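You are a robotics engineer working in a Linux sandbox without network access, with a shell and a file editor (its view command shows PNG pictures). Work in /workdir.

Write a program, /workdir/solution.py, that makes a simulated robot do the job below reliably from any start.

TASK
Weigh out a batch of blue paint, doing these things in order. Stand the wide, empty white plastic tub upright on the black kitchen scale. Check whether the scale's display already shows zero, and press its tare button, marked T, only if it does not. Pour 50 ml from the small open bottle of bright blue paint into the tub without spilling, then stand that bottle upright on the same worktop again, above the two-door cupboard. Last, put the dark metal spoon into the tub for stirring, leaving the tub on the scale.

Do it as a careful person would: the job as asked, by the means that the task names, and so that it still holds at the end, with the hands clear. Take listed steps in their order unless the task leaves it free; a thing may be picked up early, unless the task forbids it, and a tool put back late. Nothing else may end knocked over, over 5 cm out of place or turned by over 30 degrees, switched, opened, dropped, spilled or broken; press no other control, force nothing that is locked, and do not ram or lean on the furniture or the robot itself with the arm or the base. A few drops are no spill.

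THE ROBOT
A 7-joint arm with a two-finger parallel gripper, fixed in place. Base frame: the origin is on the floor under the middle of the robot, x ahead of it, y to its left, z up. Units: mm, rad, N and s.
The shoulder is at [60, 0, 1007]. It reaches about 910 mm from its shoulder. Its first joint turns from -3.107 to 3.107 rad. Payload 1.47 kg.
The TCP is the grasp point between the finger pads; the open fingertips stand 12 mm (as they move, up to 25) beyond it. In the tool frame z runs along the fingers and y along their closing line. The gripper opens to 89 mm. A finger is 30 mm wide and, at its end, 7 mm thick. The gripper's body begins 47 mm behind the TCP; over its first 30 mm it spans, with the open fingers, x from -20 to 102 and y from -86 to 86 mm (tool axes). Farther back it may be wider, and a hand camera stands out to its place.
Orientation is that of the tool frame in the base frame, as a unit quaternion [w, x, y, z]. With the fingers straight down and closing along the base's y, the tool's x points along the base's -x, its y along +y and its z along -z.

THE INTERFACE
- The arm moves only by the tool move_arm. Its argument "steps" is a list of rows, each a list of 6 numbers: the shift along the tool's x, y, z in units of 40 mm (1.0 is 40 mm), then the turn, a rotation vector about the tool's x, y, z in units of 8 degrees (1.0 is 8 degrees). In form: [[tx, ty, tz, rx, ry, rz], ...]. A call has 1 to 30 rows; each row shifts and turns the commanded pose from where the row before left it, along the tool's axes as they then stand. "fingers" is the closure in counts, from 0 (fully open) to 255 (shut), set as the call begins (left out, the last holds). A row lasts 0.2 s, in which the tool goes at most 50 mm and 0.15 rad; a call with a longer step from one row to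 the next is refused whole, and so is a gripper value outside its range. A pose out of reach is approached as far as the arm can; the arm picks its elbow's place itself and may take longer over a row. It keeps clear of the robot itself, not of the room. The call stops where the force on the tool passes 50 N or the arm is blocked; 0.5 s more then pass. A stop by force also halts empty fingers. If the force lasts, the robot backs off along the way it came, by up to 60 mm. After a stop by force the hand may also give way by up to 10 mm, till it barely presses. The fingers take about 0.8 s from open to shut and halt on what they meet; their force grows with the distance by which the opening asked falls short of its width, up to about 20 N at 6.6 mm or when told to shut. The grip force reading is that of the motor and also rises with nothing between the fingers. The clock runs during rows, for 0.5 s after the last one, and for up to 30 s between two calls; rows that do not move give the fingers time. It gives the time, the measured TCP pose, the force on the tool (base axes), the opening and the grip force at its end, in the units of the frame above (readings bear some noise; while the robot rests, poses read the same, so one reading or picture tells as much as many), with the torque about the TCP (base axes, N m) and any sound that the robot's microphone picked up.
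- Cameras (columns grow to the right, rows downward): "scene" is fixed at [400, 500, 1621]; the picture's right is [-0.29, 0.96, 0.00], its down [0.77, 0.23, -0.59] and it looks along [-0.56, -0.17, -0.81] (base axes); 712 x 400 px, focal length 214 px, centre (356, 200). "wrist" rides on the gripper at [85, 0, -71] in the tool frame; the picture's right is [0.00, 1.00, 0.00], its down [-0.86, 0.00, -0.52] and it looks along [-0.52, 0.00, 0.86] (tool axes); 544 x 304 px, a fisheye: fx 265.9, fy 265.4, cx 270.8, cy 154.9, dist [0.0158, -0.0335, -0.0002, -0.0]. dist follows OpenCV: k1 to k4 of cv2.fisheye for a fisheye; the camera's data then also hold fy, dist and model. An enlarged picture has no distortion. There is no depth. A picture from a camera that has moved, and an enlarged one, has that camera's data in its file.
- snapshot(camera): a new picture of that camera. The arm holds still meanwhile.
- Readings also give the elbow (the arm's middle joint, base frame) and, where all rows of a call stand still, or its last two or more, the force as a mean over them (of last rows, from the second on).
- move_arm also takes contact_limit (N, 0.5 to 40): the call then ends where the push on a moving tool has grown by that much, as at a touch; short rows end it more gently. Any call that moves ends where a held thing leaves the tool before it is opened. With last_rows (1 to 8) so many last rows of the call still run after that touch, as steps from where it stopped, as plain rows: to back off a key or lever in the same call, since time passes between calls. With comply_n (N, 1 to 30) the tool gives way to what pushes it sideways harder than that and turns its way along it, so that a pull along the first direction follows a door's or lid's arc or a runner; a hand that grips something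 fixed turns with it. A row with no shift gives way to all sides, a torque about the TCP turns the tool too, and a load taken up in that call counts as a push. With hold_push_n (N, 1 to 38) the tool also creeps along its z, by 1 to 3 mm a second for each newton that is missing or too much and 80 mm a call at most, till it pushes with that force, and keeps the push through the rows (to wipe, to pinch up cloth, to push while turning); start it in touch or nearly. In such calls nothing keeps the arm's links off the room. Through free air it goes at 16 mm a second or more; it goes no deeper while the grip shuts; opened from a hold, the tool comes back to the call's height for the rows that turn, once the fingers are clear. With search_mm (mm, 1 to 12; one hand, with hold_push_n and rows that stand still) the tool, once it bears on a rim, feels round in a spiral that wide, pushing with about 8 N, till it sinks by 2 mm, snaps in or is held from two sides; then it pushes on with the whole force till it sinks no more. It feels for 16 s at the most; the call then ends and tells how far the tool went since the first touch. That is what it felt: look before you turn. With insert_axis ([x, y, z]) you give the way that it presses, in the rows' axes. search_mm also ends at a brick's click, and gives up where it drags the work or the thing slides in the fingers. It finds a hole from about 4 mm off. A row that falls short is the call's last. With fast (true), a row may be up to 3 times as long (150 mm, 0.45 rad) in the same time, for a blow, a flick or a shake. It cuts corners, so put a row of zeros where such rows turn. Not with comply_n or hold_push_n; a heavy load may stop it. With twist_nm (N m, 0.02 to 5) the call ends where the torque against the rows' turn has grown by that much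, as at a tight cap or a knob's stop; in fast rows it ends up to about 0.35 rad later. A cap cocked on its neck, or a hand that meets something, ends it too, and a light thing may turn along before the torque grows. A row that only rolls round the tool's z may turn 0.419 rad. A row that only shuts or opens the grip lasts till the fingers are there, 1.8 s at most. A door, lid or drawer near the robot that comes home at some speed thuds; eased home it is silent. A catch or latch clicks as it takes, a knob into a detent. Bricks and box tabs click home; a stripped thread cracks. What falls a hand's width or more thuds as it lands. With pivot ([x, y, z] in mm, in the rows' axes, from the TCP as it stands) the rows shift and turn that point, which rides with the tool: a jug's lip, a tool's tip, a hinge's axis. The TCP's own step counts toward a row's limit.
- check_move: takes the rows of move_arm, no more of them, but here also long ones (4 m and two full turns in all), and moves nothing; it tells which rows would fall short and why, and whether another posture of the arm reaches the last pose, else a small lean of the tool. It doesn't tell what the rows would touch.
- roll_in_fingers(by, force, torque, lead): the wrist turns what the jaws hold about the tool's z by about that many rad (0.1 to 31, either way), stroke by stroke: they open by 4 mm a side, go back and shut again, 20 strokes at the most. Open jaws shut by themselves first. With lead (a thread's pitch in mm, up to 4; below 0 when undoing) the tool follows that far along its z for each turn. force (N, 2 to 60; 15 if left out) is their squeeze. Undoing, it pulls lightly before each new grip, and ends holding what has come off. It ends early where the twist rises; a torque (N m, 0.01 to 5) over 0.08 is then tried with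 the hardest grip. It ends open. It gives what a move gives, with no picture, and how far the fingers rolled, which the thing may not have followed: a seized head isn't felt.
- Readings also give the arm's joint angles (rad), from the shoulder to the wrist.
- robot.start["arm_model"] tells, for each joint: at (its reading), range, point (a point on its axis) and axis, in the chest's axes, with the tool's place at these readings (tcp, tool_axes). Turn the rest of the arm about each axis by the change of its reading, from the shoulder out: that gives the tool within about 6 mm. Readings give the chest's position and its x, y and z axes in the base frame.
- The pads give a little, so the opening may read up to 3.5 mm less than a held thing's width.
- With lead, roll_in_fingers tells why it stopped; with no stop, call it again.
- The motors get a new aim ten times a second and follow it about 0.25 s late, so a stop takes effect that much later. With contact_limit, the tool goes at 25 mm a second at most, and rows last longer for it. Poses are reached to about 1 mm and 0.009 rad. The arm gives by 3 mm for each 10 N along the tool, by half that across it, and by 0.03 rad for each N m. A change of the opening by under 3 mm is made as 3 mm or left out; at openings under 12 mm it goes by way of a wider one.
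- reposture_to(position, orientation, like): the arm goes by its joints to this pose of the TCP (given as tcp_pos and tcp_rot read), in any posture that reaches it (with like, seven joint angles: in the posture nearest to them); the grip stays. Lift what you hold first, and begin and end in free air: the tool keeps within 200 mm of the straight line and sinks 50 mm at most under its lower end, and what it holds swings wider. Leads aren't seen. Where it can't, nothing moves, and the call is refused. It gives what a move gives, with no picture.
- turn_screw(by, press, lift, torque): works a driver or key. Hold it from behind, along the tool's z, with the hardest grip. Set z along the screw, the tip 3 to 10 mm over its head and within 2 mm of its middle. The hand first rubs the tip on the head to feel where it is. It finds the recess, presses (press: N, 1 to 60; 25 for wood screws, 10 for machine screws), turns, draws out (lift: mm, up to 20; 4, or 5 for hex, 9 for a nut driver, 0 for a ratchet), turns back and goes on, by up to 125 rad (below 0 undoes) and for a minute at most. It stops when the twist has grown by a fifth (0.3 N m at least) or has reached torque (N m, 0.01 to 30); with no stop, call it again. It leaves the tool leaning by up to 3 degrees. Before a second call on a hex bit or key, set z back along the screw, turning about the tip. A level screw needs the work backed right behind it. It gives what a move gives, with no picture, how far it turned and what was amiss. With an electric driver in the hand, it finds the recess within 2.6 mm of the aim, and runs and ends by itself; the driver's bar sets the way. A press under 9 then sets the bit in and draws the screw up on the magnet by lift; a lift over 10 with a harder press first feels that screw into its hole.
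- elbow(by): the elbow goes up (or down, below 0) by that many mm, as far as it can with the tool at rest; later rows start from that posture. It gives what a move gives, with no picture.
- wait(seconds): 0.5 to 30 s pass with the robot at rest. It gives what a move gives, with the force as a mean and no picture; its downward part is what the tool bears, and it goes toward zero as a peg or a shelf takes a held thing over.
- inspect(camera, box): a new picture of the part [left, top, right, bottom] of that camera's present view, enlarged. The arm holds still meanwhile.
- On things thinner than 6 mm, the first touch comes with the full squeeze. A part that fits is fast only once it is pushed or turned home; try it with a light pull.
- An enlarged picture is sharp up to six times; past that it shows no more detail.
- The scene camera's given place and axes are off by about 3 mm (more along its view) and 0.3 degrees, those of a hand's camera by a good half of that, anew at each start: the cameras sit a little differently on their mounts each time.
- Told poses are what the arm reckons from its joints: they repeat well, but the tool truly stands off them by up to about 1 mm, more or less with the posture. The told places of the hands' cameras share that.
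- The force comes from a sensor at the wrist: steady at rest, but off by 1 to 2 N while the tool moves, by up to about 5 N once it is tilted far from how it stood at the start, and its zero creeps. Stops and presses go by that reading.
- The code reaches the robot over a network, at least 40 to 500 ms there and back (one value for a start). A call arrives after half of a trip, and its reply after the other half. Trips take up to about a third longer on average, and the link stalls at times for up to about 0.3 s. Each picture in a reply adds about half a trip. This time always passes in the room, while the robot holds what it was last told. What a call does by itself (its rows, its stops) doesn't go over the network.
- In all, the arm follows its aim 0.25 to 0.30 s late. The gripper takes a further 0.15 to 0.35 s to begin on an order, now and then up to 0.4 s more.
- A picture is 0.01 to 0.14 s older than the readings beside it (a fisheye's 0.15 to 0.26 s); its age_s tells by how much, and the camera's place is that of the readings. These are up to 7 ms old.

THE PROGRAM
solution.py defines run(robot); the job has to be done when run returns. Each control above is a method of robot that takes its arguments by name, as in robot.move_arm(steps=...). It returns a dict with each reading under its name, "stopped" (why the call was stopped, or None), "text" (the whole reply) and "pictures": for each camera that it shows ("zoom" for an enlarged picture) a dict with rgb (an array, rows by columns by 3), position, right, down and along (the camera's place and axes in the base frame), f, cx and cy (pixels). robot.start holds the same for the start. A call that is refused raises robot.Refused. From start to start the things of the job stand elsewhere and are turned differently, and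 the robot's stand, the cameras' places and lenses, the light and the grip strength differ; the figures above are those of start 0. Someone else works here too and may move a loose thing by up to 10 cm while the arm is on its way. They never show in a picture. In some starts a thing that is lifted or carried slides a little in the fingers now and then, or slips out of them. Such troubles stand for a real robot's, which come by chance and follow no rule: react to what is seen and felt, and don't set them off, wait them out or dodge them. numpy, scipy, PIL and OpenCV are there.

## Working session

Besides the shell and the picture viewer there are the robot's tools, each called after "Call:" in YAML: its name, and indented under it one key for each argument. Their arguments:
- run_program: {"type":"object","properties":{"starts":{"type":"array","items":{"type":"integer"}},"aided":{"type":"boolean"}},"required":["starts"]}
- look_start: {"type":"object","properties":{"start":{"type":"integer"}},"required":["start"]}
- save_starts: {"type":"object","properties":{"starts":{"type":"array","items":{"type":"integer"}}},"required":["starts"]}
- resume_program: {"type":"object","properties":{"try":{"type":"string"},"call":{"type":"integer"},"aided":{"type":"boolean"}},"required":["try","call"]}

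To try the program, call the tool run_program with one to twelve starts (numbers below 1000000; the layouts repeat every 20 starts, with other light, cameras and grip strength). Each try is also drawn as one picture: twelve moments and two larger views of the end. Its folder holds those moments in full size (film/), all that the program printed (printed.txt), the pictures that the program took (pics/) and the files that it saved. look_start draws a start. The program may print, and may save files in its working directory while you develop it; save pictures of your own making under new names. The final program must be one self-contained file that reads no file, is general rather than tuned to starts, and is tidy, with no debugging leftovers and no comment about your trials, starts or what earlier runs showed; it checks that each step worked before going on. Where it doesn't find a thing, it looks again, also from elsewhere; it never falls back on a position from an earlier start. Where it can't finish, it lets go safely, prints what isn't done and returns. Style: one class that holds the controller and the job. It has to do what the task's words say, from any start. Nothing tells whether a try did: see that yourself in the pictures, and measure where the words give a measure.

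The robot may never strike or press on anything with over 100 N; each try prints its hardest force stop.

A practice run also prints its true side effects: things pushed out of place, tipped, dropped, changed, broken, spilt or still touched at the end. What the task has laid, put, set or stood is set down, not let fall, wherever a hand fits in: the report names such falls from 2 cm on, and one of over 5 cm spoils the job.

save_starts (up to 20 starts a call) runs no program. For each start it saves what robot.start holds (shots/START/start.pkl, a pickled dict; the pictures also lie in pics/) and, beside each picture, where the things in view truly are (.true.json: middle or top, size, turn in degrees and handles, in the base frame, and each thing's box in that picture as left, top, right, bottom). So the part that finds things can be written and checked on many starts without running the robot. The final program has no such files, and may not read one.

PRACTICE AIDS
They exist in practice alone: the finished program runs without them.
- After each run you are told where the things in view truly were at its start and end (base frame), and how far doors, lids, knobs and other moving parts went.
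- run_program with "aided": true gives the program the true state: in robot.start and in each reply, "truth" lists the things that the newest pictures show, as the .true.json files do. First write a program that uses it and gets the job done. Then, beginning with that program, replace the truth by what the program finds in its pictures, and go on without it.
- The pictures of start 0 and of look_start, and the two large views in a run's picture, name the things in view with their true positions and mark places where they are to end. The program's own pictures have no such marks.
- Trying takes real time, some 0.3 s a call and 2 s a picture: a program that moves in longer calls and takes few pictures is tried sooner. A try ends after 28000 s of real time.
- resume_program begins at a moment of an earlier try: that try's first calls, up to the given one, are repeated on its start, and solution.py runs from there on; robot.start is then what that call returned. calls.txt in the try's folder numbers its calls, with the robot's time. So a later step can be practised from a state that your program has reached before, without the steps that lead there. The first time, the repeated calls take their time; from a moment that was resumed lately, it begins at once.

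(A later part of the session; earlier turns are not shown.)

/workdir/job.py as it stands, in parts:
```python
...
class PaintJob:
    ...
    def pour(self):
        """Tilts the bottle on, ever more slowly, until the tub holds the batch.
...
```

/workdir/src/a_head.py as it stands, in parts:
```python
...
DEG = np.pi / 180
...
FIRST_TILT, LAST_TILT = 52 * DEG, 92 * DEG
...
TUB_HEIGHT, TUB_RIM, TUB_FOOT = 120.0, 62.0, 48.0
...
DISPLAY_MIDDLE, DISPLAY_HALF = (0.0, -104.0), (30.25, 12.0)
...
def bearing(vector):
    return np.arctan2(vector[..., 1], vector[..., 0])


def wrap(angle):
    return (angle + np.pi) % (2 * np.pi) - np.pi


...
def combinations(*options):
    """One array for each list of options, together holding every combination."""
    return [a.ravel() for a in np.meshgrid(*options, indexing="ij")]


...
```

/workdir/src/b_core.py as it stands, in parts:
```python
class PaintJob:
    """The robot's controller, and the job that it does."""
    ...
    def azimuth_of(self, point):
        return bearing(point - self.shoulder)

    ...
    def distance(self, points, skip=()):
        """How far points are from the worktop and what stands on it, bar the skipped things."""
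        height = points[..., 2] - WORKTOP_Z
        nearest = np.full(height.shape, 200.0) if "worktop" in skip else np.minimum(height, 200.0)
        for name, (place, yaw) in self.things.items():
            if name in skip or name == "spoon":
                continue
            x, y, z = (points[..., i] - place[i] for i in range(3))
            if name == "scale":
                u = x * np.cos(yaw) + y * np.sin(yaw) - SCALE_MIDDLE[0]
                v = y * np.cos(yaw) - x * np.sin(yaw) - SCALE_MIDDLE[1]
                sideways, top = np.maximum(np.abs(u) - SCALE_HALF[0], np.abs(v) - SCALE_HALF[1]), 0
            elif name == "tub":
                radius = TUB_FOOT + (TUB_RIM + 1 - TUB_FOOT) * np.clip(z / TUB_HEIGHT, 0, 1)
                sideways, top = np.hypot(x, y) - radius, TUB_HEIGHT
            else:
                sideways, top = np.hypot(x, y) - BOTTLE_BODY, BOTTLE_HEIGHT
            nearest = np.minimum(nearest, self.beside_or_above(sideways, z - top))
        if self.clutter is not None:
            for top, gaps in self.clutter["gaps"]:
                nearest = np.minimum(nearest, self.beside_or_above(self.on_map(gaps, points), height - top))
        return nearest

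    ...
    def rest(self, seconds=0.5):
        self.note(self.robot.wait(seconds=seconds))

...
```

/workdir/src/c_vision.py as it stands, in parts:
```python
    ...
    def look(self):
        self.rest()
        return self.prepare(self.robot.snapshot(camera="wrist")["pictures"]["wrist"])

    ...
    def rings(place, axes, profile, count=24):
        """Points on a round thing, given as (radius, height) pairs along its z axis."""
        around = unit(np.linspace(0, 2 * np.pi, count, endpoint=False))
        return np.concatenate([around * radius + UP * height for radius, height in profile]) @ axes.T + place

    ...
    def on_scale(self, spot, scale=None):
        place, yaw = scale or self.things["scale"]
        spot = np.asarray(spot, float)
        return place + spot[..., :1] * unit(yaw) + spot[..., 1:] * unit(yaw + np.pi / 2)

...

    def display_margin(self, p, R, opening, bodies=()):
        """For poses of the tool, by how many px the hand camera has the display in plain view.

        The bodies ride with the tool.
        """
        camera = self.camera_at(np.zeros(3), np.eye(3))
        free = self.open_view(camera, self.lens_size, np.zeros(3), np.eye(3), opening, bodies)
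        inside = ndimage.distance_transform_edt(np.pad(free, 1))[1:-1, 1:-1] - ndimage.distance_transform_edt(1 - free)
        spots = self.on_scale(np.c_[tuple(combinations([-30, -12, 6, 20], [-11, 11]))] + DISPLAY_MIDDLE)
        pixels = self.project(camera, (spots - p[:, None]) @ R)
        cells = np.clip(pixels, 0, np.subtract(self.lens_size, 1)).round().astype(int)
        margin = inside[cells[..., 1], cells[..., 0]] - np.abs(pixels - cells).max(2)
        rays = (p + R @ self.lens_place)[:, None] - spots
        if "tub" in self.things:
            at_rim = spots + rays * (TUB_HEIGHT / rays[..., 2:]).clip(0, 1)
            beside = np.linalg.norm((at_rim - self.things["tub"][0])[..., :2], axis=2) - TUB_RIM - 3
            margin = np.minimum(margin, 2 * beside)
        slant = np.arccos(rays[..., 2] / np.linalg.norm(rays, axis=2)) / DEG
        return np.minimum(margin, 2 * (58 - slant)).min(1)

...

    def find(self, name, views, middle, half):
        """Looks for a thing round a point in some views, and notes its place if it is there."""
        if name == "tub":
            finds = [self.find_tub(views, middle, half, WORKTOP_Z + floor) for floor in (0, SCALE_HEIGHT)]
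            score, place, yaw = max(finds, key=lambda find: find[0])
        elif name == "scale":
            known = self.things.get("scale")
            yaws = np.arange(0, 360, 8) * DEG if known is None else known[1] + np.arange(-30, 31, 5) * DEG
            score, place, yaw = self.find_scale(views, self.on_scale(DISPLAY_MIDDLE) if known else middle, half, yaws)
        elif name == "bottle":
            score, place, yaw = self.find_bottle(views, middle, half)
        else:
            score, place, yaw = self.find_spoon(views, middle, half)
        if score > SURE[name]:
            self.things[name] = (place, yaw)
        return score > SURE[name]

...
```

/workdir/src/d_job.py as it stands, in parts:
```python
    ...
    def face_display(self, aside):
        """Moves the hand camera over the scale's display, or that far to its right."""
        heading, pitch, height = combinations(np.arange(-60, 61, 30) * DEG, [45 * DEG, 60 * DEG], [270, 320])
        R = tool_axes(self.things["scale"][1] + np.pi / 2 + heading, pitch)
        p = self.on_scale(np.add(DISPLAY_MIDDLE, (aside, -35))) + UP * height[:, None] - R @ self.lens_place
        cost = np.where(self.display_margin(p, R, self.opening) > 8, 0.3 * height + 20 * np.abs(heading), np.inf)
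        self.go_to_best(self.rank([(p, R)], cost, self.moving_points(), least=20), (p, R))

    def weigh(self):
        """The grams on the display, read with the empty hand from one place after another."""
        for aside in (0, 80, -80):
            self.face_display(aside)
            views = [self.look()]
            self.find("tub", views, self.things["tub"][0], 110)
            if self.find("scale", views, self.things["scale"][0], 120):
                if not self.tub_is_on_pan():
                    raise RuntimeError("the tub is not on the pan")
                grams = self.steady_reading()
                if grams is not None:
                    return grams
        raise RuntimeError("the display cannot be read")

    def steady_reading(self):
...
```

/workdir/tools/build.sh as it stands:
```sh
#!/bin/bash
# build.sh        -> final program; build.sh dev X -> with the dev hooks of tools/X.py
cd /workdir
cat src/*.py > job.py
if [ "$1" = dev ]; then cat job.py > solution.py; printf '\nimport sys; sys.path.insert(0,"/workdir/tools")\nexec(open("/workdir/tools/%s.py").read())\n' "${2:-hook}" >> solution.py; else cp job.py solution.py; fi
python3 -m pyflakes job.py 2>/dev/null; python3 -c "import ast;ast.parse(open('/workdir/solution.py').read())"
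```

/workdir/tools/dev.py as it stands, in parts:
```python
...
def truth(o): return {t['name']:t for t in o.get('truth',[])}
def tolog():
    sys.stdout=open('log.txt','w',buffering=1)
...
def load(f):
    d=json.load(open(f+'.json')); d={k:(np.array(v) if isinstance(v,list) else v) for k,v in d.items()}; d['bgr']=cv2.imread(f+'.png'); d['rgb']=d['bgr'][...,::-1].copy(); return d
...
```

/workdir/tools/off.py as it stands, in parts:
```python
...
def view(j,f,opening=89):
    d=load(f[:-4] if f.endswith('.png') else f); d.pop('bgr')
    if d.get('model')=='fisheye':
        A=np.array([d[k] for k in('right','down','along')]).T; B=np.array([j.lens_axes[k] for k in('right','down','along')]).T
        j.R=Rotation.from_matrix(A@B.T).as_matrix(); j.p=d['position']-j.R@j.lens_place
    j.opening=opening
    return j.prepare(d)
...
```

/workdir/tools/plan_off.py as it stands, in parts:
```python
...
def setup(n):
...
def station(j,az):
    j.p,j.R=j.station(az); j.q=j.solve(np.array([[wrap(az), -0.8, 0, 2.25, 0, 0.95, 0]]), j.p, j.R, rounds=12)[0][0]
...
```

View /workdir/view/a.png

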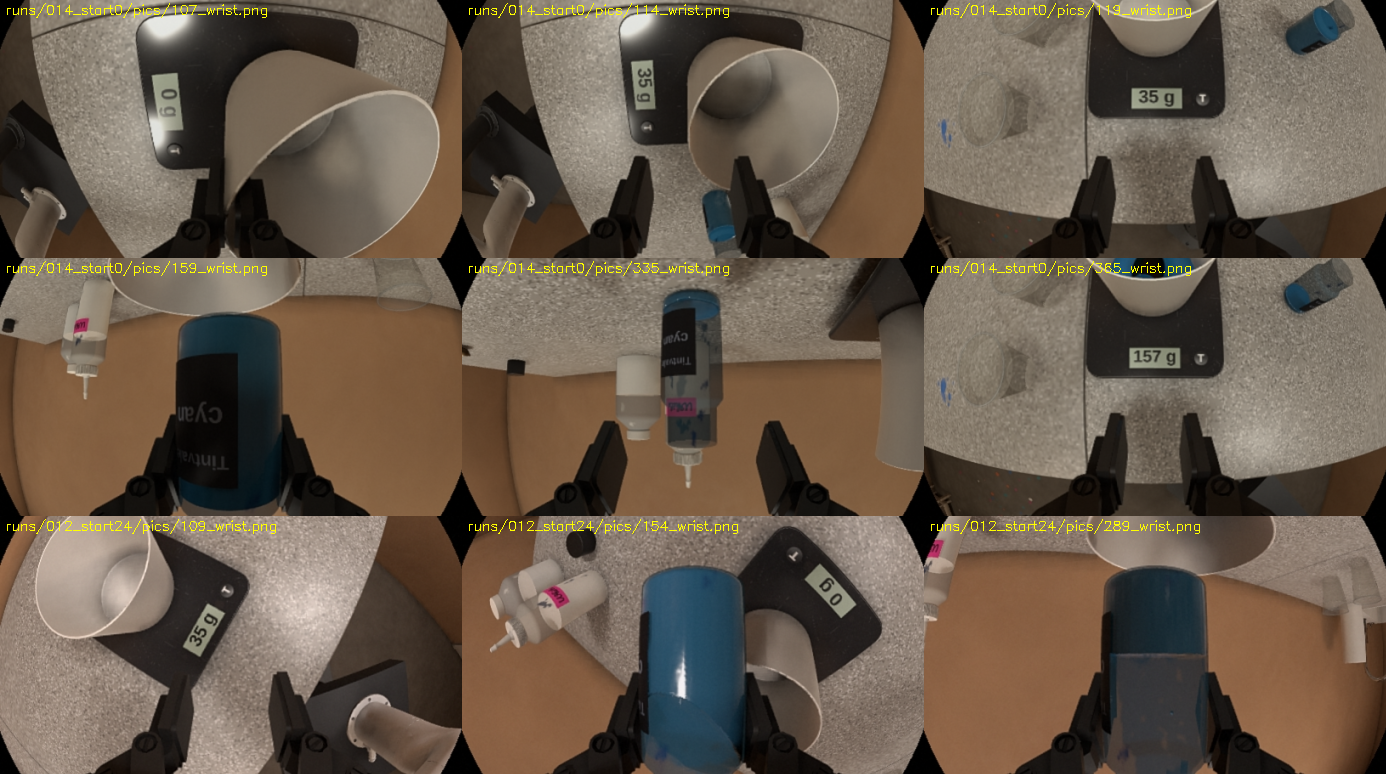

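```bash
cd /workdir && python3 - <<'E'
def sub(f,a,b):
    s=open(f).read(); assert s.count(a)==1,(f,a,s.count(a)); open(f,'w').write(s.replace(a,b))
A,B,C,D=['src/'+x for x in ('a_head.py','b_core.py','c_vision.py','d_job.py')]
sub(C,'''    def display_margin(self, p, R, opening, bodies=()):
        """For poses of the tool, by how many px the hand camera has the display in plain view.

        The bodies ride with the tool.
        """
        camera''','''    def view_margins(self, spots, p, R, opening, bodies=()):
        """For poses of the tool, by how many px the hand camera sees spots past the hand and bodies in it."""
        camera''')
sub(C,'''        spots = self.on_scale(np.c_[tuple(combinations([-30, -12, 6, 20], [-11, 11]))] + DISPLAY_MIDDLE)
''','')
sub(C,'''        margin = inside[cells[..., 1], cells[..., 0]] - np.abs(pixels - cells).max(2)
''','''        return inside[cells[..., 1], cells[..., 0]] - np.abs(pixels - cells).max(2)

    def display_margin(self, p, R, opening, bodies=()):
        """For poses of the tool, by how many px the hand camera has the display in plain view."""
        spots = self.on_scale(np.c_[tuple(combinations([-30, -12, 6, 20], [-11, 11]))] + DISPLAY_MIDDLE)
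        margin = self.view_margins(spots, p, R, opening, bodies)
''')
sub(C,'''            score, place, yaw = max(finds, key=lambda find: find[0])
''','''            score, place, yaw = max(finds, key=lambda find: find[0] - 0.1 * self.is_in_mid_air(find[1]))
''')
sub(C,'''    def find(self, name, views, middle, half):''','''    def is_in_mid_air(self, foot):
        """Whether a place is not on what lies under it: the scale where that stands, else the worktop."""
        return "scale" in self.things and abs(self.distance(foot, skip=["tub", "bottle", "clutter"])) > 6

    def find(self, name, views, middle, half):''')
sub(B,'''        if self.clutter is not None:
            for top''','''        if self.clutter is not None and "clutter" not in skip:
            for top''')
sub(D,'''        """Moves the hand camera over the scale's display, or that far to its right."""
        heading, pitch, height = combinations(np.arange(-60, 61, 30) * DEG, [45 * DEG, 60 * DEG], [270, 320])
''','''        """Moves the hand camera over the scale's display, or that far to its right, with the tub in view."""
        heading, pitch, height = combinations(np.arange(-90, 91, 30) * DEG, np.array([33, 45, 60]) * DEG, [290, 330])
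''')
sub(D,'''        cost = np.where(self.display_margin(p, R, self.opening) > 8, 0.3 * height + 20 * np.abs(heading), np.inf)
''','''        rim = self.rings(self.things["tub"][0], np.eye(3), [(TUB_RIM, TUB_HEIGHT)])
        cost = 0.3 * height + 20 * np.abs(heading) + 200 * np.mean(self.view_margins(rim, p, R, self.opening) < 8, 1)
        cost[self.display_margin(p, R, self.opening) < 8] = np.inf
''')
sub(D,'''        """The grams on the display, read with the empty hand from one place after another."""
        for aside in (0, 80, -80):
            self.face_display(aside)
            views = [self.look()]
            self.find("tub", views, self.things["tub"][0], 110)
            if self.find("scale", views, self.things["scale"][0], 120):
''','''        """The grams on the display with the tub on the pan, read from one place after another."""
        for aside in (0, 80, -80):
            self.face_display(aside)
            views = [self.look()]
            if all(self.find(name, views, self.things[name][0], 110) for name in ("tub", "scale")):
''')
sub(D,'''        raise RuntimeError("the display cannot be read")
''','''        raise RuntimeError("the tub and the display cannot both be made out")
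''')
E
cat > tools/spy.py <<'E'
from dev import tolog, truth, json
import pickle, traceback, time as _time
np.set_printoptions(precision=2,suppress=True,linewidth=200)
NAMES={'tub':'rinse tub','scale':'kitchen scale pan','bottle':'cyan paint bottle','spoon':'old spoon'}
TRUE={}
class Spy:
    def __init__(s,r): s._r=r; s.start=r.start; s.Refused=r.Refused; s.n=0; s.t=0
    def __getattr__(s,k):
        f=getattr(s._r,k)
        def g(**kw):
            try: o=f(**kw)
            except s.Refused as e: print('  #%d'%s.n,k,'REFUSED',str(e)[:150]); raise
            s.n+=1; s.t=o.get('time',s.t)
            TRUE.update(truth(o))
            if k=='move_arm' or k=='reposture_to':
                print('  #%d t%.1f'%(s.n,o['time']),len(kw['steps']) if k=='move_arm' else 'RP',{a:b for a,b in kw.items() if a in('fingers','contact_limit')} or '',o['tcp_pos'],'op',o['opening'],'F',o['force'],'T',o['torque'],'q',np.round(o['joint angles'],1),o['stopped'] and ('STOP '+o['stopped'][:90]) or '',o.get('heard') or '')
            elif o.get('heard') or o.get('stopped'): print('  #%d'%s.n,k,o.get('heard'),o.get('stopped'))
            if k=='check_move' and 'would fall short' in o['text']: print('  CHECK',o['text'][:200])
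            return o
        return g
def spy_on(j):
    sc=[]
    for n in NAMES:
        def w(*a,_f=getattr(j,'find_'+n),**k):
            r=_f(*a,**k); sc.append(r[0]); return r
        setattr(j,'find_'+n,w)
    f=j.find
    def find(name,*a):
        del sc[:]; r=f(name,*a); tt=TRUE.get(NAMES[name]); e=''
        if r and tt:
            p,y=j.things[name]; e='err %s'%(p[:2]-np.array(tt.get('centre',tt.get('top')))[:2]).round(1)+(' yaw %.1f'%(wrap(y-tt['yaw']*DEG)/DEG) if name in('scale','spoon') else '')+(' tilt %s'%tt['tilt'] if tt.get('tilt') else '')
        print('FIND',name,len(a[0]),np.round(sc,2),r and j.things[name][0].round(1),e)
        return r
    j.find=find
    rd=j.reading
    def reading():
        r=rd(); print('READ #%d t%.1f tilt %.1f -> %s'%(j.robot.n,j.robot.t,j.tilt/DEG,r)); return r
    j.reading=reading
    def attempt(action):
        try: action(); return True
        except Exception as e:
            print('TROUBLE',repr(e),[f.name for f in traceback.extract_tb(e.__traceback__)][1:]); 
            if not isinstance(e,(RuntimeError,j.robot.Refused)): traceback.print_exc(file=sys.stdout)
            return False
    j.attempt=attempt
    for m in ('survey','stand_tub_on_scale','weigh','press_tare','take_bottle','bring_bottle_to_tub','put_back','take_spoon','stand_spoon_in_tub','withdraw','pour','interrupt_pour','bottle_stands'):
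        def w(*a,_f=getattr(j,m),_m=m,**k):
            print('==',_m,a or '','call',j.robot.n,'t',j.robot.t,_time.strftime('%H:%M:%S'))
            if _m in('take_bottle','take_spoon','bring_bottle_to_tub','put_back','stand_spoon_in_tub','stand_tub_on_scale'): dump(j,'%s_%d'%(_m,j.robot.n))
            r=_f(*a,**k)
            if r is not None: print('== ->',_m,r)
            return r
        setattr(j,m,w)
def dump(j,name):
    pickle.dump(({k:v for k,v in j.__dict__.items() if k!='robot' and not callable(v)},j.robot.n),open(name+'.pkl','wb'))
def restore(robot,path):
    j=PaintJob.__new__(PaintJob); d,n=pickle.load(open(path,'rb')); j.__dict__.update(d); j.robot=Spy(robot); j.robot.n=n; spy_on(j); j.rest(); return j
E
cat > tools/full.py <<'E'
exec(open('/workdir/tools/spy.py').read())
def run(robot):
    tolog(); j=PaintJob(Spy(robot)); spy_on(j); j.run(); print('END t',j.robot.t,_time.strftime('%H:%M:%S'))
E
tools/build.sh dev full; cat tools/plan_off.py
```

```text
from off import *
import job
def setup(n):
    run=(glob.glob(f'runs/009_start{n}')+glob.glob(f'runs/010_start{n}'))[0]
    j=mk(run); T=json.load(open(run+'/truth.json'))
    for t in json.load(open(f'shots/{n%20}/pics/000_scene.true.json'))['things']: T.setdefault(t['name'],t)
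    N={'tub':'rinse tub','scale':'kitchen scale pan','bottle':'cyan paint bottle','spoon':'old spoon'}
    for k,v in N.items():
        p=pos(T[v]); 
        if k!='scale': p[2]=870
        j.things[k]=(p,T[v]['yaw']*DEG if k in('scale','spoon') else 0.)
    pts=j.grid(pos(T['paint cupboard worktop']),870,700,2.); tall=np.zeros(pts.shape[:2],bool); low=tall.copy()
    for k,t in T.items():
        if 'centre' in t and 'size' in t and 850<t.get('foot_top_z',[0])[0]<880 and k not in N.values() and 'scale' not in k:
            m=np.linalg.norm(pts[...,:2]-pos(t)[:2],axis=2)<min(t['size'][:2])/2+5
            if t['foot_top_z'][1]>980: tall|=m
            else: low|=m
    j.clutter=dict(corner=pts[0,0,:2],pitch=2.,inset=np.full(tall.shape,100.),gaps=[(h,2*(ndimage.distance_transform_edt(~m)-ndimage.distance_transform_edt(m))) for h,m in((220,tall),(45,low)) if m.any()])
    return j
def station(j,az):
    j.p,j.R=j.station(az); j.q=j.solve(np.array([[wrap(az), -0.8, 0, 2.25, 0, 0.95, 0]]), j.p, j.R, rounds=12)[0][0]
if __name__=='__main__':
  for n in [n for n in range(20,40) if n!=28]:
    j=setup(n); j.things['tub']=(j.things['scale'][0],0.); j.opening=74
    station(j,j.azimuth_of(j.things['bottle'][0])); t=time.time()
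    rk,look,(p,R)=j.plan_bottle_grip()
    if not rk: print(n,'NONE'); continue
    c,i,q0,q1=rk[0]; place=j.things.pop('bottle')[0]; h=bearing(R[i][:,2])
    load={"foot": (place - p[i]) @ R[i], "axes": R[i].T @ turn(UP, h),"points": (j.bottle_points(place) - p[i]) @ R[i]}
    pr,ways=j.plan_pour(load,(p[i]+UP*40,R[i],q1)); k=pr[0][1]; w=[o[k] for o in ways]
    P=[j.pour_pose(load,w,a*DEG) for a in (0,20,40,58,74,90)]
    m=[j.display_margin(a[None],b[None],49,[load['points']])[0] for a,b in P[3:]]
    g=j.clearance(np.array([[a for a,b in P]]),np.array([[b for a,b in P]]),np.r_[j.hand_points(49),load['points']])[0]
    print(n,'grips',len(rk),'cost %.0f head %.0f pitch %.0f q7 %.1f'%(c,wrap(h-j.azimuth_of(place))/DEG,np.arcsin(-R[i][2,2])/DEG,q1[6]),'| pours',len(pr),'cost %.0f toward %.0f side %.0f extra %d'%(pr[0][0],wrap(w[0]-j.things['scale'][1]-np.pi/2)/DEG,w[1]/DEG,w[2]),np.round(m),'gap %.0f'%g,pr[0][3].round(1),'%.1fs'%(time.time()-t))
```

```bash
cd /workdir && cat > /tmp/t8.py <<'E'
from plan_off import *
rng=np.random.default_rng(0)
class Sim(PaintJob):
    def __init__(s,onset,off,k,blind=False): s.m=0;s.t=0;s.tilt=FIRST_TILT;s.paint=0;s.onset=onset;s.off=off;s.k=k;s.hist=[0]*10;s.blind=blind;s.n=0;s.log=[]
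    def adv(s,dt,to=None):
        for a in np.linspace(s.tilt,s.tilt if to is None else to,int(dt*10)+1)[1:]:
            E=max(5.6*(a/DEG-s.onset)-s.m,0); r=s.k*7.3*(E/39)**2.6; s.m+=r*.1; s.hist.append(s.m+(s.off if r>.5 else 0)); s.t+=.1
        if to is not None: s.tilt=to
    def tilt_to(s,t,spin=.07): s.adv(max(.2,abs(t-s.tilt)/spin*.2),t); s.adv(.9)
    def rest(s,x=.5): s.adv(x+.6)
    def check_grip(s): pass
    def reading(s):
        s.adv(.3); s.n+=1; r=None if s.blind and s.tilt>68*DEG else round(s.hist[-9]); s.log.append('%.0f:%s'%(s.tilt/DEG,r)); return r
for blind in (0,1):
 for on in (55,67,76):
  for off in (0,7):
    for k in (.5,1,4):
        s=Sim(on,off,k,blind); s.pour(); print(blind,on,off,k,'-> %.1f t %.0f n %d'%(s.m,s.t,s.n),' '.join(s.log) if (on,off,k,blind)==(67,7,1,0) else '')
for n in [n for n in range(20,40) if n!=28]:
    j=setup(n); j.things['tub']=(j.things['scale'][0],0.); out=[]
    for op in (44,0):
      for aside in (0,80):
        j.opening=op; station(j,j.azimuth_of(j.things['tub'][0]))
        def best(rk,pose):
            i=rk[0][1]; p,R=pose[0][i],pose[1][i]; rim=j.rings(j.things["tub"][0], np.eye(3), [(TUB_RIM, TUB_HEIGHT)])
            out.append('h%4.0f p%2.0f rim%.2f'%(wrap(bearing(R[:,2])-j.things['scale'][1]-np.pi/2)/DEG,np.arcsin(-R[2,2])/DEG,np.mean(j.view_margins(rim,p[None],R[None],op)>8)))
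        j.go_to_best=best; j.face_display(aside)
    print(n,' | '.join(out))
E
./py /tmp/t8.py
```

```text
0 55 0 0.5 -> 56.1 t 44 n 25 
0 55 0 1 -> 56.6 t 44 n 25 
0 55 0 4 -> 56.3 t 47 n 27 
0 55 7 0.5 -> 55.3 t 59 n 33 
0 55 7 1 -> 55.2 t 55 n 30 
0 55 7 4 -> 56.2 t 60 n 34 
0 67 0 0.5 -> 56.2 t 52 n 30 
0 67 0 1 -> 56.5 t 49 n 28 
0 67 0 4 -> 55.9 t 52 n 30 
0 67 7 0.5 -> 55.3 t 70 n 40 
0 67 7 1 -> 55.0 t 68 n 39 58:0 60:0 62:0 65:0 67:0 69:0 71:8 71:10 73:14 75:20 75:26 75:29 77:33 77:37 77:40 77:42 77:43 77:45 77:47 77:48 78:49 78:50 78:51 78:52 78:53 78:47 78:55 78:55 79:56 64:50 64:50 79:57 79:58 79:59 79:60 79:54 79:62 64:55 64:55
0 67 7 4 -> 54.3 t 65 n 37 
0 76 0 0.5 -> 56.8 t 55 n 32 
0 76 0 1 -> 56.6 t 59 n 35 
0 76 0 4 -> 56.6 t 60 n 36 
0 76 7 0.5 -> 54.9 t 73 n 42 
0 76 7 1 -> 55.4 t 74 n 43 
0 76 7 4 -> 54.8 t 70 n 40 
1 55 0 0.5 -> 54.7 t 41 n 23 
1 55 0 1 -> 56.6 t 44 n 25 
1 55 0 4 -> 56.3 t 47 n 27 
1 55 7 0.5 -> 54.6 t 58 n 32 
1 55 7 1 -> 55.2 t 55 n 30 
1 55 7 4 -> 56.2 t 60 n 34 
1 67 0 0.5 -> 53.5 t 167 n 62 
1 67 0 1 -> 53.8 t 183 n 68 
1 67 0 4 -> 54.4 t 167 n 62 
1 67 7 0.5 -> 53.5 t 167 n 62 
1 67 7 1 -> 53.8 t 183 n 68 
1 67 7 4 -> 54.4 t 167 n 62 
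1 76 0 0.5 -> 54.2 t 332 n 111 
1 76 0 1 -> 54.0 t 301 n 101 
1 76 0 4 -> 53.9 t 322 n 109 
1 76 7 0.5 -> 54.2 t 332 n 111 
1 76 7 1 -> 54.0 t 301 n 101 
1 76 7 4 -> 53.9 t 322 n 109 
20 h   0 p33 rim1.00 | h  60 p33 rim1.00 | h -60 p60 rim1.00 | h -30 p45 rim1.00
21 h   0 p33 rim1.00 | h  60 p33 rim1.00 | h -60 p60 rim1.00 | h -30 p45 rim1.00
22 h   0 p33 rim1.00 | h  60 p33 rim1.00 | h  90 p60 rim1.00 | h -30 p45 rim1.00
23 h   0 p33 rim1.00 | h  60 p33 rim1.00 | h -60 p60 rim1.00 | h -30 p45 rim1.00
24 h  90 p60 rim1.00 | h  60 p33 rim1.00 | h  90 p60 rim1.00 | h -60 p60 rim1.00
25 h   0 p45 rim1.00 | h  60 p33 rim1.00 | h -60 p60 rim1.00 | h -30 p45 rim1.00
26 h   0 p33 rim1.00 | h  60 p33 rim1.00 | h  90 p60 rim1.00 | h -30 p45 rim1.00
27 h  90 p60 rim1.00 | h  90 p45 rim1.00 | h -60 p60 rim1.00 | h -60 p60 rim1.00
29 h   0 p33 rim1.00 | h  90 p45 rim1.00 | h  90 p60 rim1.00 | h -30 p45 rim1.00
30 h   0 p33 rim1.00 | h  60 p33 rim1.00 | h  60 p60 rim1.00 | h -30 p45 rim1.00
31 h   0 p33 rim1.00 | h  60 p33 rim1.00 | h  60 p60 rim1.00 | h -30 p45 rim1.00
32 h  90 p60 rim1.00 | h  60 p33 rim1.00 | h  90 p60 rim1.00 | h -60 p60 rim1.00
33 h   0 p33 rim1.00 | h  60 p33 rim1.00 | h  60 p60 rim1.00 | h -30 p45 rim1.00
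34 h   0 p33 rim1.00 | h  60 p33 rim1.00 | h -60 p60 rim1.00 | h -30 p45 rim1.00
35 h   0 p33 rim1.00 | h  60 p33 rim1.00 | h  90 p60 rim1.00 | h -30 p45 rim1.00
36 h   0 p45 rim1.00 | h  60 p33 rim1.00 | h  90 p60 rim1.00 | h -30 p45 rim1.00
37 h   0 p33 rim1.00 | h  90 p45 rim1.00 | h -60 p60 rim1.00 | h -30 p45 rim1.00
38 h   0 p45 rim1.00 | h  60 p33 rim1.00 | h  90 p60 rim1.00 | h -60 p60 rim1.00
39 h   0 p45 rim1.00 | h  90 p45 rim1.00 | h -60 p60 rim1.00 | h -30 p45 rim1.00
```

Call:
run_program:
  starts: [21,23,26,27,32,35]
  aided: true

```text
start 21: the program ran to its end; ended at 722 s after 521 calls; force stops 0; side effects: none; picture: runs/017_start21/film.png
truly, at the start (base frame, mm): rinse tub middle [202.0, 395.0, 930.0], turned 38.0 degrees; kitchen scale pan top [287.0, 615.0, 888.0], turned -45.0 degrees; kitchen scale tare button middle [252.0, 503.0, 889.0], slid to -0.0 (shut 0.0, open 2.0); cyan paint bottle middle [475.0, 102.0, 930.0], turned 103.0 degrees; paint cupboard worktop top [480.0, 450.0, 870.0], turned -45.0 degrees; old spoon middle [647.0, 108.0, 873.0], turned -83.0 degrees
truly, at the end (base frame, mm): rinse tub middle [290.0, 618.0, 948.0], turned 37.0 degrees; kitchen scale pan top [287.0, 615.0, 888.0], turned -45.0 degrees; kitchen scale tare button middle [252.0, 503.0, 889.0], slid to -0.0 (shut 0.0, open 2.0); cyan paint bottle middle [477.0, 104.0, 930.0], turned 102.0 degrees; paint cupboard worktop top [480.0, 450.0, 870.0], turned -45.0 degrees; old spoon middle [536.0, 594.0, 873.0], turned 73.0 degrees; white nozzle tip middle [571.0, 518.0, 1077.0], turned -45.0 degrees; white nozzle cap middle [571.0, 518.0, 1053.0], turned -45.0 degrees
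truly, parts that move: kitchen scale tare button slides from 0 (shut) to 2 (open) mm: -0 at the start, -0 to 1.6 on the way, -0 at the end

start 23: the program ran to its end; ended at 920 s after 682 calls; force stops 0; side effects: none; picture: runs/017_start23/film.png
truly, at the start (base frame, mm): rinse tub middle [362.0, 402.0, 930.0], turned 159.0 degrees; kitchen scale pan top [251.0, 581.0, 888.0], turned -45.0 degrees; kitchen scale tare button middle [216.0, 468.0, 889.0], slid to -0.0 (shut 0.0, open 2.0); cyan paint bottle middle [255.0, 240.0, 930.0], turned 57.0 degrees; paint cupboard worktop top [445.0, 415.0, 870.0], turned -45.0 degrees; old spoon middle [517.0, 242.0, 873.0], turned -160.0 degrees; mixing cup middle [-42.0, 707.0, 917.0], turned 45.0 degrees; kitchen scale middle [238.0, 568.0, 879.0], turned -45.0 degrees
truly, at the end (base frame, mm): rinse tub middle [250.0, 580.0, 948.0], turned -169.0 degrees; kitchen scale pan top [251.0, 581.0, 888.0], turned -45.0 degrees; kitchen scale tare button middle [216.0, 468.0, 889.0], slid to -0.0 (shut 0.0, open 2.0); cyan paint bottle middle [255.0, 240.0, 930.0], turned 57.0 degrees; paint cupboard worktop top [445.0, 415.0, 870.0], turned -45.0 degrees; old spoon middle [517.0, 242.0, 873.0], turned -160.0 degrees
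truly, parts that move: kitchen scale tare button slides from 0 (shut) to 2 (open) mm: -0 at the start, -0 to 1.6 on the way, -0 at the end

start 26: the program ran to its end; ended at 381 s after 265 calls; force stops 0; side effects: none; picture: runs/017_start26/film.png
truly, at the start (base frame, mm): rinse tub middle [309.0, 517.0, 930.0], turned 13.0 degrees; kitchen scale pan top [173.0, 659.0, 888.0], turned -45.0 degrees; kitchen scale tare button middle [138.0, 547.0, 889.0], slid to -0.0 (shut 0.0, open 2.0); cyan paint bottle middle [257.0, 312.0, 930.0], turned -67.0 degrees; paint cupboard worktop top [445.0, 415.0, 870.0], turned -45.0 degrees; old spoon middle [541.0, 191.0, 873.0], turned -24.0 degrees; white nozzle tip middle [457.0, 561.0, 1077.0], turned -45.0 degrees; white nozzle cap middle [457.0, 561.0, 1053.0], turned -45.0 degrees; white bottle cap middle [584.0, 519.0, 1015.0], turned -45.0 degrees; white squeeze bottle middle [457.0, 561.0, 955.0], turned -45.0 degrees
truly, at the end (base frame, mm): rinse tub middle [175.0, 658.0, 948.0], turned 45.0 degrees; kitchen scale pan top [173.0, 659.0, 888.0], turned -45.0 degrees; kitchen scale tare button middle [138.0, 547.0, 889.0], slid to -0.0 (shut 0.0, open 2.0); cyan paint bottle middle [257.0, 312.0, 930.0], turned -68.0 degrees; paint cupboard worktop top [445.0, 415.0, 870.0], turned -45.0 degrees; old spoon middle [192.0, 662.0, 950.0], turned 18.0 degrees; white nozzle tip middle [457.0, 561.0, 1077.0], turned -45.0 degrees; kitchen scale middle [160.0, 646.0, 879.0], turned -45.0 degrees
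truly, parts that move: kitchen scale tare button slides from 0 (shut) to 2 (open) mm: -0 at the start, -0 to 1.6 on the way, -0 at the end

start 27: the program ran to its end; ended at 381 s after 234 calls; force stops 0; side effects: none; picture: runs/017_start27/film.png
truly, at the start (base frame, mm): rinse tub middle [450.0, -115.0, 930.0], turned -102.0 degrees; kitchen scale pan top [538.0, 66.0, 888.0], turned -90.0 degrees; kitchen scale tare button middle [434.0, 11.0, 889.0], slid to -0.0 (shut 0.0, open 2.0); cyan paint bottle middle [425.0, -387.0, 930.0], turned 4.0 degrees; paint cupboard worktop top [558.0, -21.0, 870.0], turned -90.0 degrees; old spoon middle [291.0, -318.0, 873.0], turned -92.0 degrees; white nozzle cap middle [670.0, -204.0, 1053.0], turned -90.0 degrees; cyan bottle cap middle [600.0, -300.0, 885.0], turned 0.0 degrees; white bottle cap middle [730.0, -324.0, 1015.0], turned -90.0 degrees; white squeeze bottle middle [670.0, -204.0, 955.0], turned -90.0 degrees
truly, at the end (base frame, mm): rinse tub middle [535.0, 61.0, 948.0], turned -102.0 degrees; kitchen scale pan top [538.0, 66.0, 888.0], turned -90.0 degrees; kitchen scale tare button middle [434.0, 11.0, 889.0], slid to -0.0 (shut 0.0, open 2.0); cyan paint bottle middle [426.0, -387.0, 930.0], turned 21.0 degrees; paint cupboard worktop top [558.0, -21.0, 870.0], turned -90.0 degrees; old spoon middle [555.0, 78.0, 954.0], turned 49.0 degrees; kitchen scale middle [520.0, 66.0, 879.0], turned -90.0 degrees; white nozzle tip middle [670.0, -204.0, 1077.0], turned -90.0 degrees; white nozzle cap middle [670.0, -204.0, 1053.0], turned -90.0 degrees; white squeeze bottle middle [670.0, -204.0, 955.0], turned -90.0 degrees
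truly, parts that move: kitchen scale tare button slides from 0 (shut) to 2 (open) mm: -0 at the start, -0 to 1.7 on the way, -0 at the end

start 32: the program ran to its end; ended at 349 s after 231 calls; force stops 0; side effects: bottle cyan is still touched; picture: runs/017_start32/film.png
truly, at the start (base frame, mm): rinse tub middle [412.0, -203.0, 930.0], turned -122.0 degrees; kitchen scale pan top [538.0, 17.0, 888.0], turned -90.0 degrees; kitchen scale tare button middle [434.0, -38.0, 889.0], slid to -0.0 (shut 0.0, open 2.0); cyan paint bottle middle [665.0, -178.0, 930.0], turned 17.0 degrees; paint cupboard worktop top [558.0, -21.0, 870.0], turned -90.0 degrees; old spoon middle [397.0, -409.0, 872.0], turned -118.0 degrees
truly, at the end (base frame, mm): rinse tub middle [537.0, 14.0, 948.0], turned -122.0 degrees; kitchen scale tare button middle [434.0, -38.0, 889.0], slid to -0.0 (shut 0.0, open 2.0); cyan paint bottle middle [665.0, -180.0, 965.0], turned 17.0 degrees; paint cupboard worktop top [558.0, -21.0, 870.0], turned -90.0 degrees; old spoon middle [397.0, -409.0, 872.0], turned -118.0 degrees; white squeeze bottle middle [670.0, -253.0, 955.0], turned -90.0 degrees; white nozzle cap middle [670.0, -253.0, 1053.0], turned -90.0 degrees; cyan bottle cap middle [600.0, -300.0, 885.0], turned 0.0 degrees; white paint bottle middle [730.0, -373.0, 945.0], turned -90.0 degrees; white bottle cap middle [730.0, -373.0, 1015.0], turned -90.0 degrees; kitchen scale middle [520.0, 17.0, 879.0], turned -90.0 degrees
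truly, parts that move: kitchen scale tare button slides from 0 (shut) to 2 (open) mm: -0 at the start, -0 to 1.7 on the way, -0 at the end

start 35: the program ran to its end; ended at 342 s after 218 calls; force stops 0; side effects: none; picture: runs/017_start35/film.png
truly, at the start (base frame, mm): rinse tub middle [307.0, 393.0, 930.0], turned 124.0 degrees; kitchen scale pan top [194.0, 638.0, 888.0], turned -45.0 degrees; kitchen scale tare button middle [159.0, 525.0, 889.0], slid to -0.0 (shut 0.0, open 2.0); cyan paint bottle middle [364.0, 575.0, 930.0], turned 90.0 degrees; paint cupboard worktop top [445.0, 415.0, 870.0], turned -45.0 degrees; old spoon middle [473.0, 158.0, 873.0], turned -130.0 degrees
truly, at the end (base frame, mm): rinse tub middle [193.0, 633.0, 948.0], turned 123.0 degrees; kitchen scale pan top [194.0, 638.0, 888.0], turned -45.0 degrees; kitchen scale tare button middle [159.0, 525.0, 889.0], slid to -0.0 (shut 0.0, open 2.0); cyan paint bottle middle [364.0, 576.0, 930.0], turned 90.0 degrees; paint cupboard worktop top [445.0, 415.0, 870.0], turned -45.0 degrees; old spoon middle [215.0, 638.0, 952.0], turned 13.0 degrees; kitchen scale middle [181.0, 625.0, 879.0], turned -45.0 degrees; white nozzle tip middle [478.0, 540.0, 1077.0], turned -45.0 degrees
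truly, parts that move: kitchen scale tare button slides from 0 (shut) to 2 (open) mm: -0 at the start, -0 to 1.6 on the way, -0 at the end; right paint cupboard door turns from 0 (shut) to 108 (open) degrees: 0 at the start, 0 to 0 on the way, 0 at the end
```

```bash
cd /workdir; cat > tools/sum.sh <<'E'
#!/bin/bash
# sum.sh RUNPREFIX : short summary of each try
for d in /workdir/runs/$1_*; do echo "### $(basename $d)"; grep -h "TROUBLE\|REFUSED\|Not done\|Done\|not seen\|CHECK\|END\|thud\|left the tool\|Traceback" $d/log.txt | cut -c1-${2:-170} | uniq -c | head -${3:-14}; grep -h "== -> \(weigh\|interrupt\)" $d/log.txt | awk '{printf "%s%s ", substr($3,1,1), $4} END{print ""}'; done
E
chmod +x tools/sum.sh; tools/sum.sh 017; grep -h "^== survey" runs/017_*/log.txt | grep "call 0"
```

```text
### 017_start21
      1   #24 reposture_to REFUSED it found no way there; nothing moved
      2   #27 reposture_to REFUSED it found no way there; nothing moved
      1 TROUBLE RuntimeError('there is no clear way for the arm') ['add_spoon', 'w', 'take_spoon', 'reach_for', 'go_to_best']
      1   #287 t444.6 16  [435.6, 535.1, 1146.9] op 0.0 F [0.3, 0.0, 0.2] T [0.03, 0.06, 0.03] q [ 0.3  0.2  0.8  1.6 -0.3  0.7  0.3] STOP stopped in row 6: the held thing left t
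      1 TROUBLE RuntimeError('the arm was stopped: stopped in row 6: the held thing left the tool; the commanded pose is now the measured one') ['add_spoon', 'w', 'stand_spoon_in
      6 TROUBLE RuntimeError('there is no clear way for the arm') ['add_spoon', 'w', 'take_spoon', 'reach_for', 'go_to_best']
      1 Not done: put the spoon into the tub
      1 END t 722.3 10:22:12
w35 w0 w0 i48 i60 w60 w60 
### 017_start23
      2   #12 reposture_to REFUSED it found no way there; nothing moved
      1 TROUBLE RuntimeError('the bottle is nowhere to be seen') ['<lambda>', 'w', 'survey']
      2   #135 reposture_to REFUSED it found no way there; nothing moved
      1 TROUBLE RuntimeError('the bottle is nowhere to be seen') ['pour_batch', 'w', 'take_bottle', 'reach_for', 'w', 'survey']
      1   #148 reposture_to REFUSED it found no way there; nothing moved
      1   #149 reposture_to REFUSED it found no way there; nothing moved
      1   #152 reposture_to REFUSED it found no way there; nothing moved
      1   #155 reposture_to REFUSED it found no way there; nothing moved
      1   #197 reposture_to REFUSED it found no way there; nothing moved
      1   #227 reposture_to REFUSED it found no way there; nothing moved
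      1 TROUBLE RuntimeError('the tub is nowhere to be seen') ['start_afresh', 'w', 'survey']
      1   #231 reposture_to REFUSED it found no way there; nothing moved
      1   #232 reposture_to REFUSED it found no way there; nothing moved
      1   #235 reposture_to REFUSED it found no way there; nothing moved
w35 w0 w0 
### 017_start26
      1 TROUBLE RuntimeError("the arm was stopped: stopped in row 6: the force on the tool changed by as much as was asked; the commanded pose now lies on the row's line, as far 
      1 Done: 55 g of paint, about 50 ml, and the spoon are in the tub.
      1 END t 380.6 10:17:04
w35 w0 w0 i49 i55 w55 w85 
### 017_start27
      1   #3 reposture_to REFUSED it found no way there; nothing moved
      1   #6 reposture_to REFUSED it found no way there; nothing moved
      1 Done: 63 g of paint, about 57 ml, and the spoon are in the tub.
      1 END t 380.5 10:14:39
w35 w0 w0 i48 i63 w63 w93 
### 017_start32
      1   #39 reposture_to REFUSED it found no way there; nothing moved
      1   #51 reposture_to REFUSED it found no way there; nothing moved
      1   #54 reposture_to REFUSED it found no way there; nothing moved
      1   #57 reposture_to REFUSED it found no way there; nothing moved
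      2   #60 reposture_to REFUSED it found no way there; nothing moved
      1 TROUBLE RuntimeError('the tub is nowhere to be seen') ['<lambda>', 'w', 'survey']
      1 TROUBLE RuntimeError('the arm was stopped: the arm was blocked; the commanded pose is now the measured one') ['start_afresh', 'w', 'survey', 'go_to_station']
      2 TROUBLE RuntimeError("the arm was stopped: the arm was blocked (arm near the robot's body); the commanded pose is now the measured one") ['start_afresh', 'w', 'withdraw',
      1 TROUBLE RuntimeError('there is no clear way for the arm') ['pour_batch', 'w', 'bring_bottle_to_tub', 'go_to_best']
      4 TROUBLE RuntimeError('there is no clear way for the arm') ['start_afresh', 'w', 'withdraw', 'w', 'put_back', 'go']
      2 TROUBLE RuntimeError('there is no clear way for the arm') ['w', 'withdraw', 'w', 'put_back', 'go']
      1 Not done: bring the hand clear
      1 Not done: pour the paint and stand the bottle back
      1 Not done: put the spoon into the tub
w35 w0 w0 
### 017_start35
      1 Done: 54 g of paint, about 49 ml, and the spoon are in the tub.
      1 END t 341.9 10:17:45
w35 w0 w0 i49 i54 w54 w84 
== survey (['tub', 'bottle', 'scale', 'spoon'],) call 0 t 0 10:01:11
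== survey (['tub', 'bottle', 'scale', 'spoon'],) call 0 t 0 10:01:11
== survey (['tub', 'bottle', 'scale', 'spoon'],) call 0 t 0 10:01:11
== survey (['tub', 'bottle', 'scale', 'spoon'],) call 0 t 0 10:01:34
== survey (['tub', 'bottle', 'scale', 'spoon'],) call 0 t 0 10:01:11
== survey (['tub', 'bottle', 'scale', 'spoon'],) call 0 t 0 10:01:35
```

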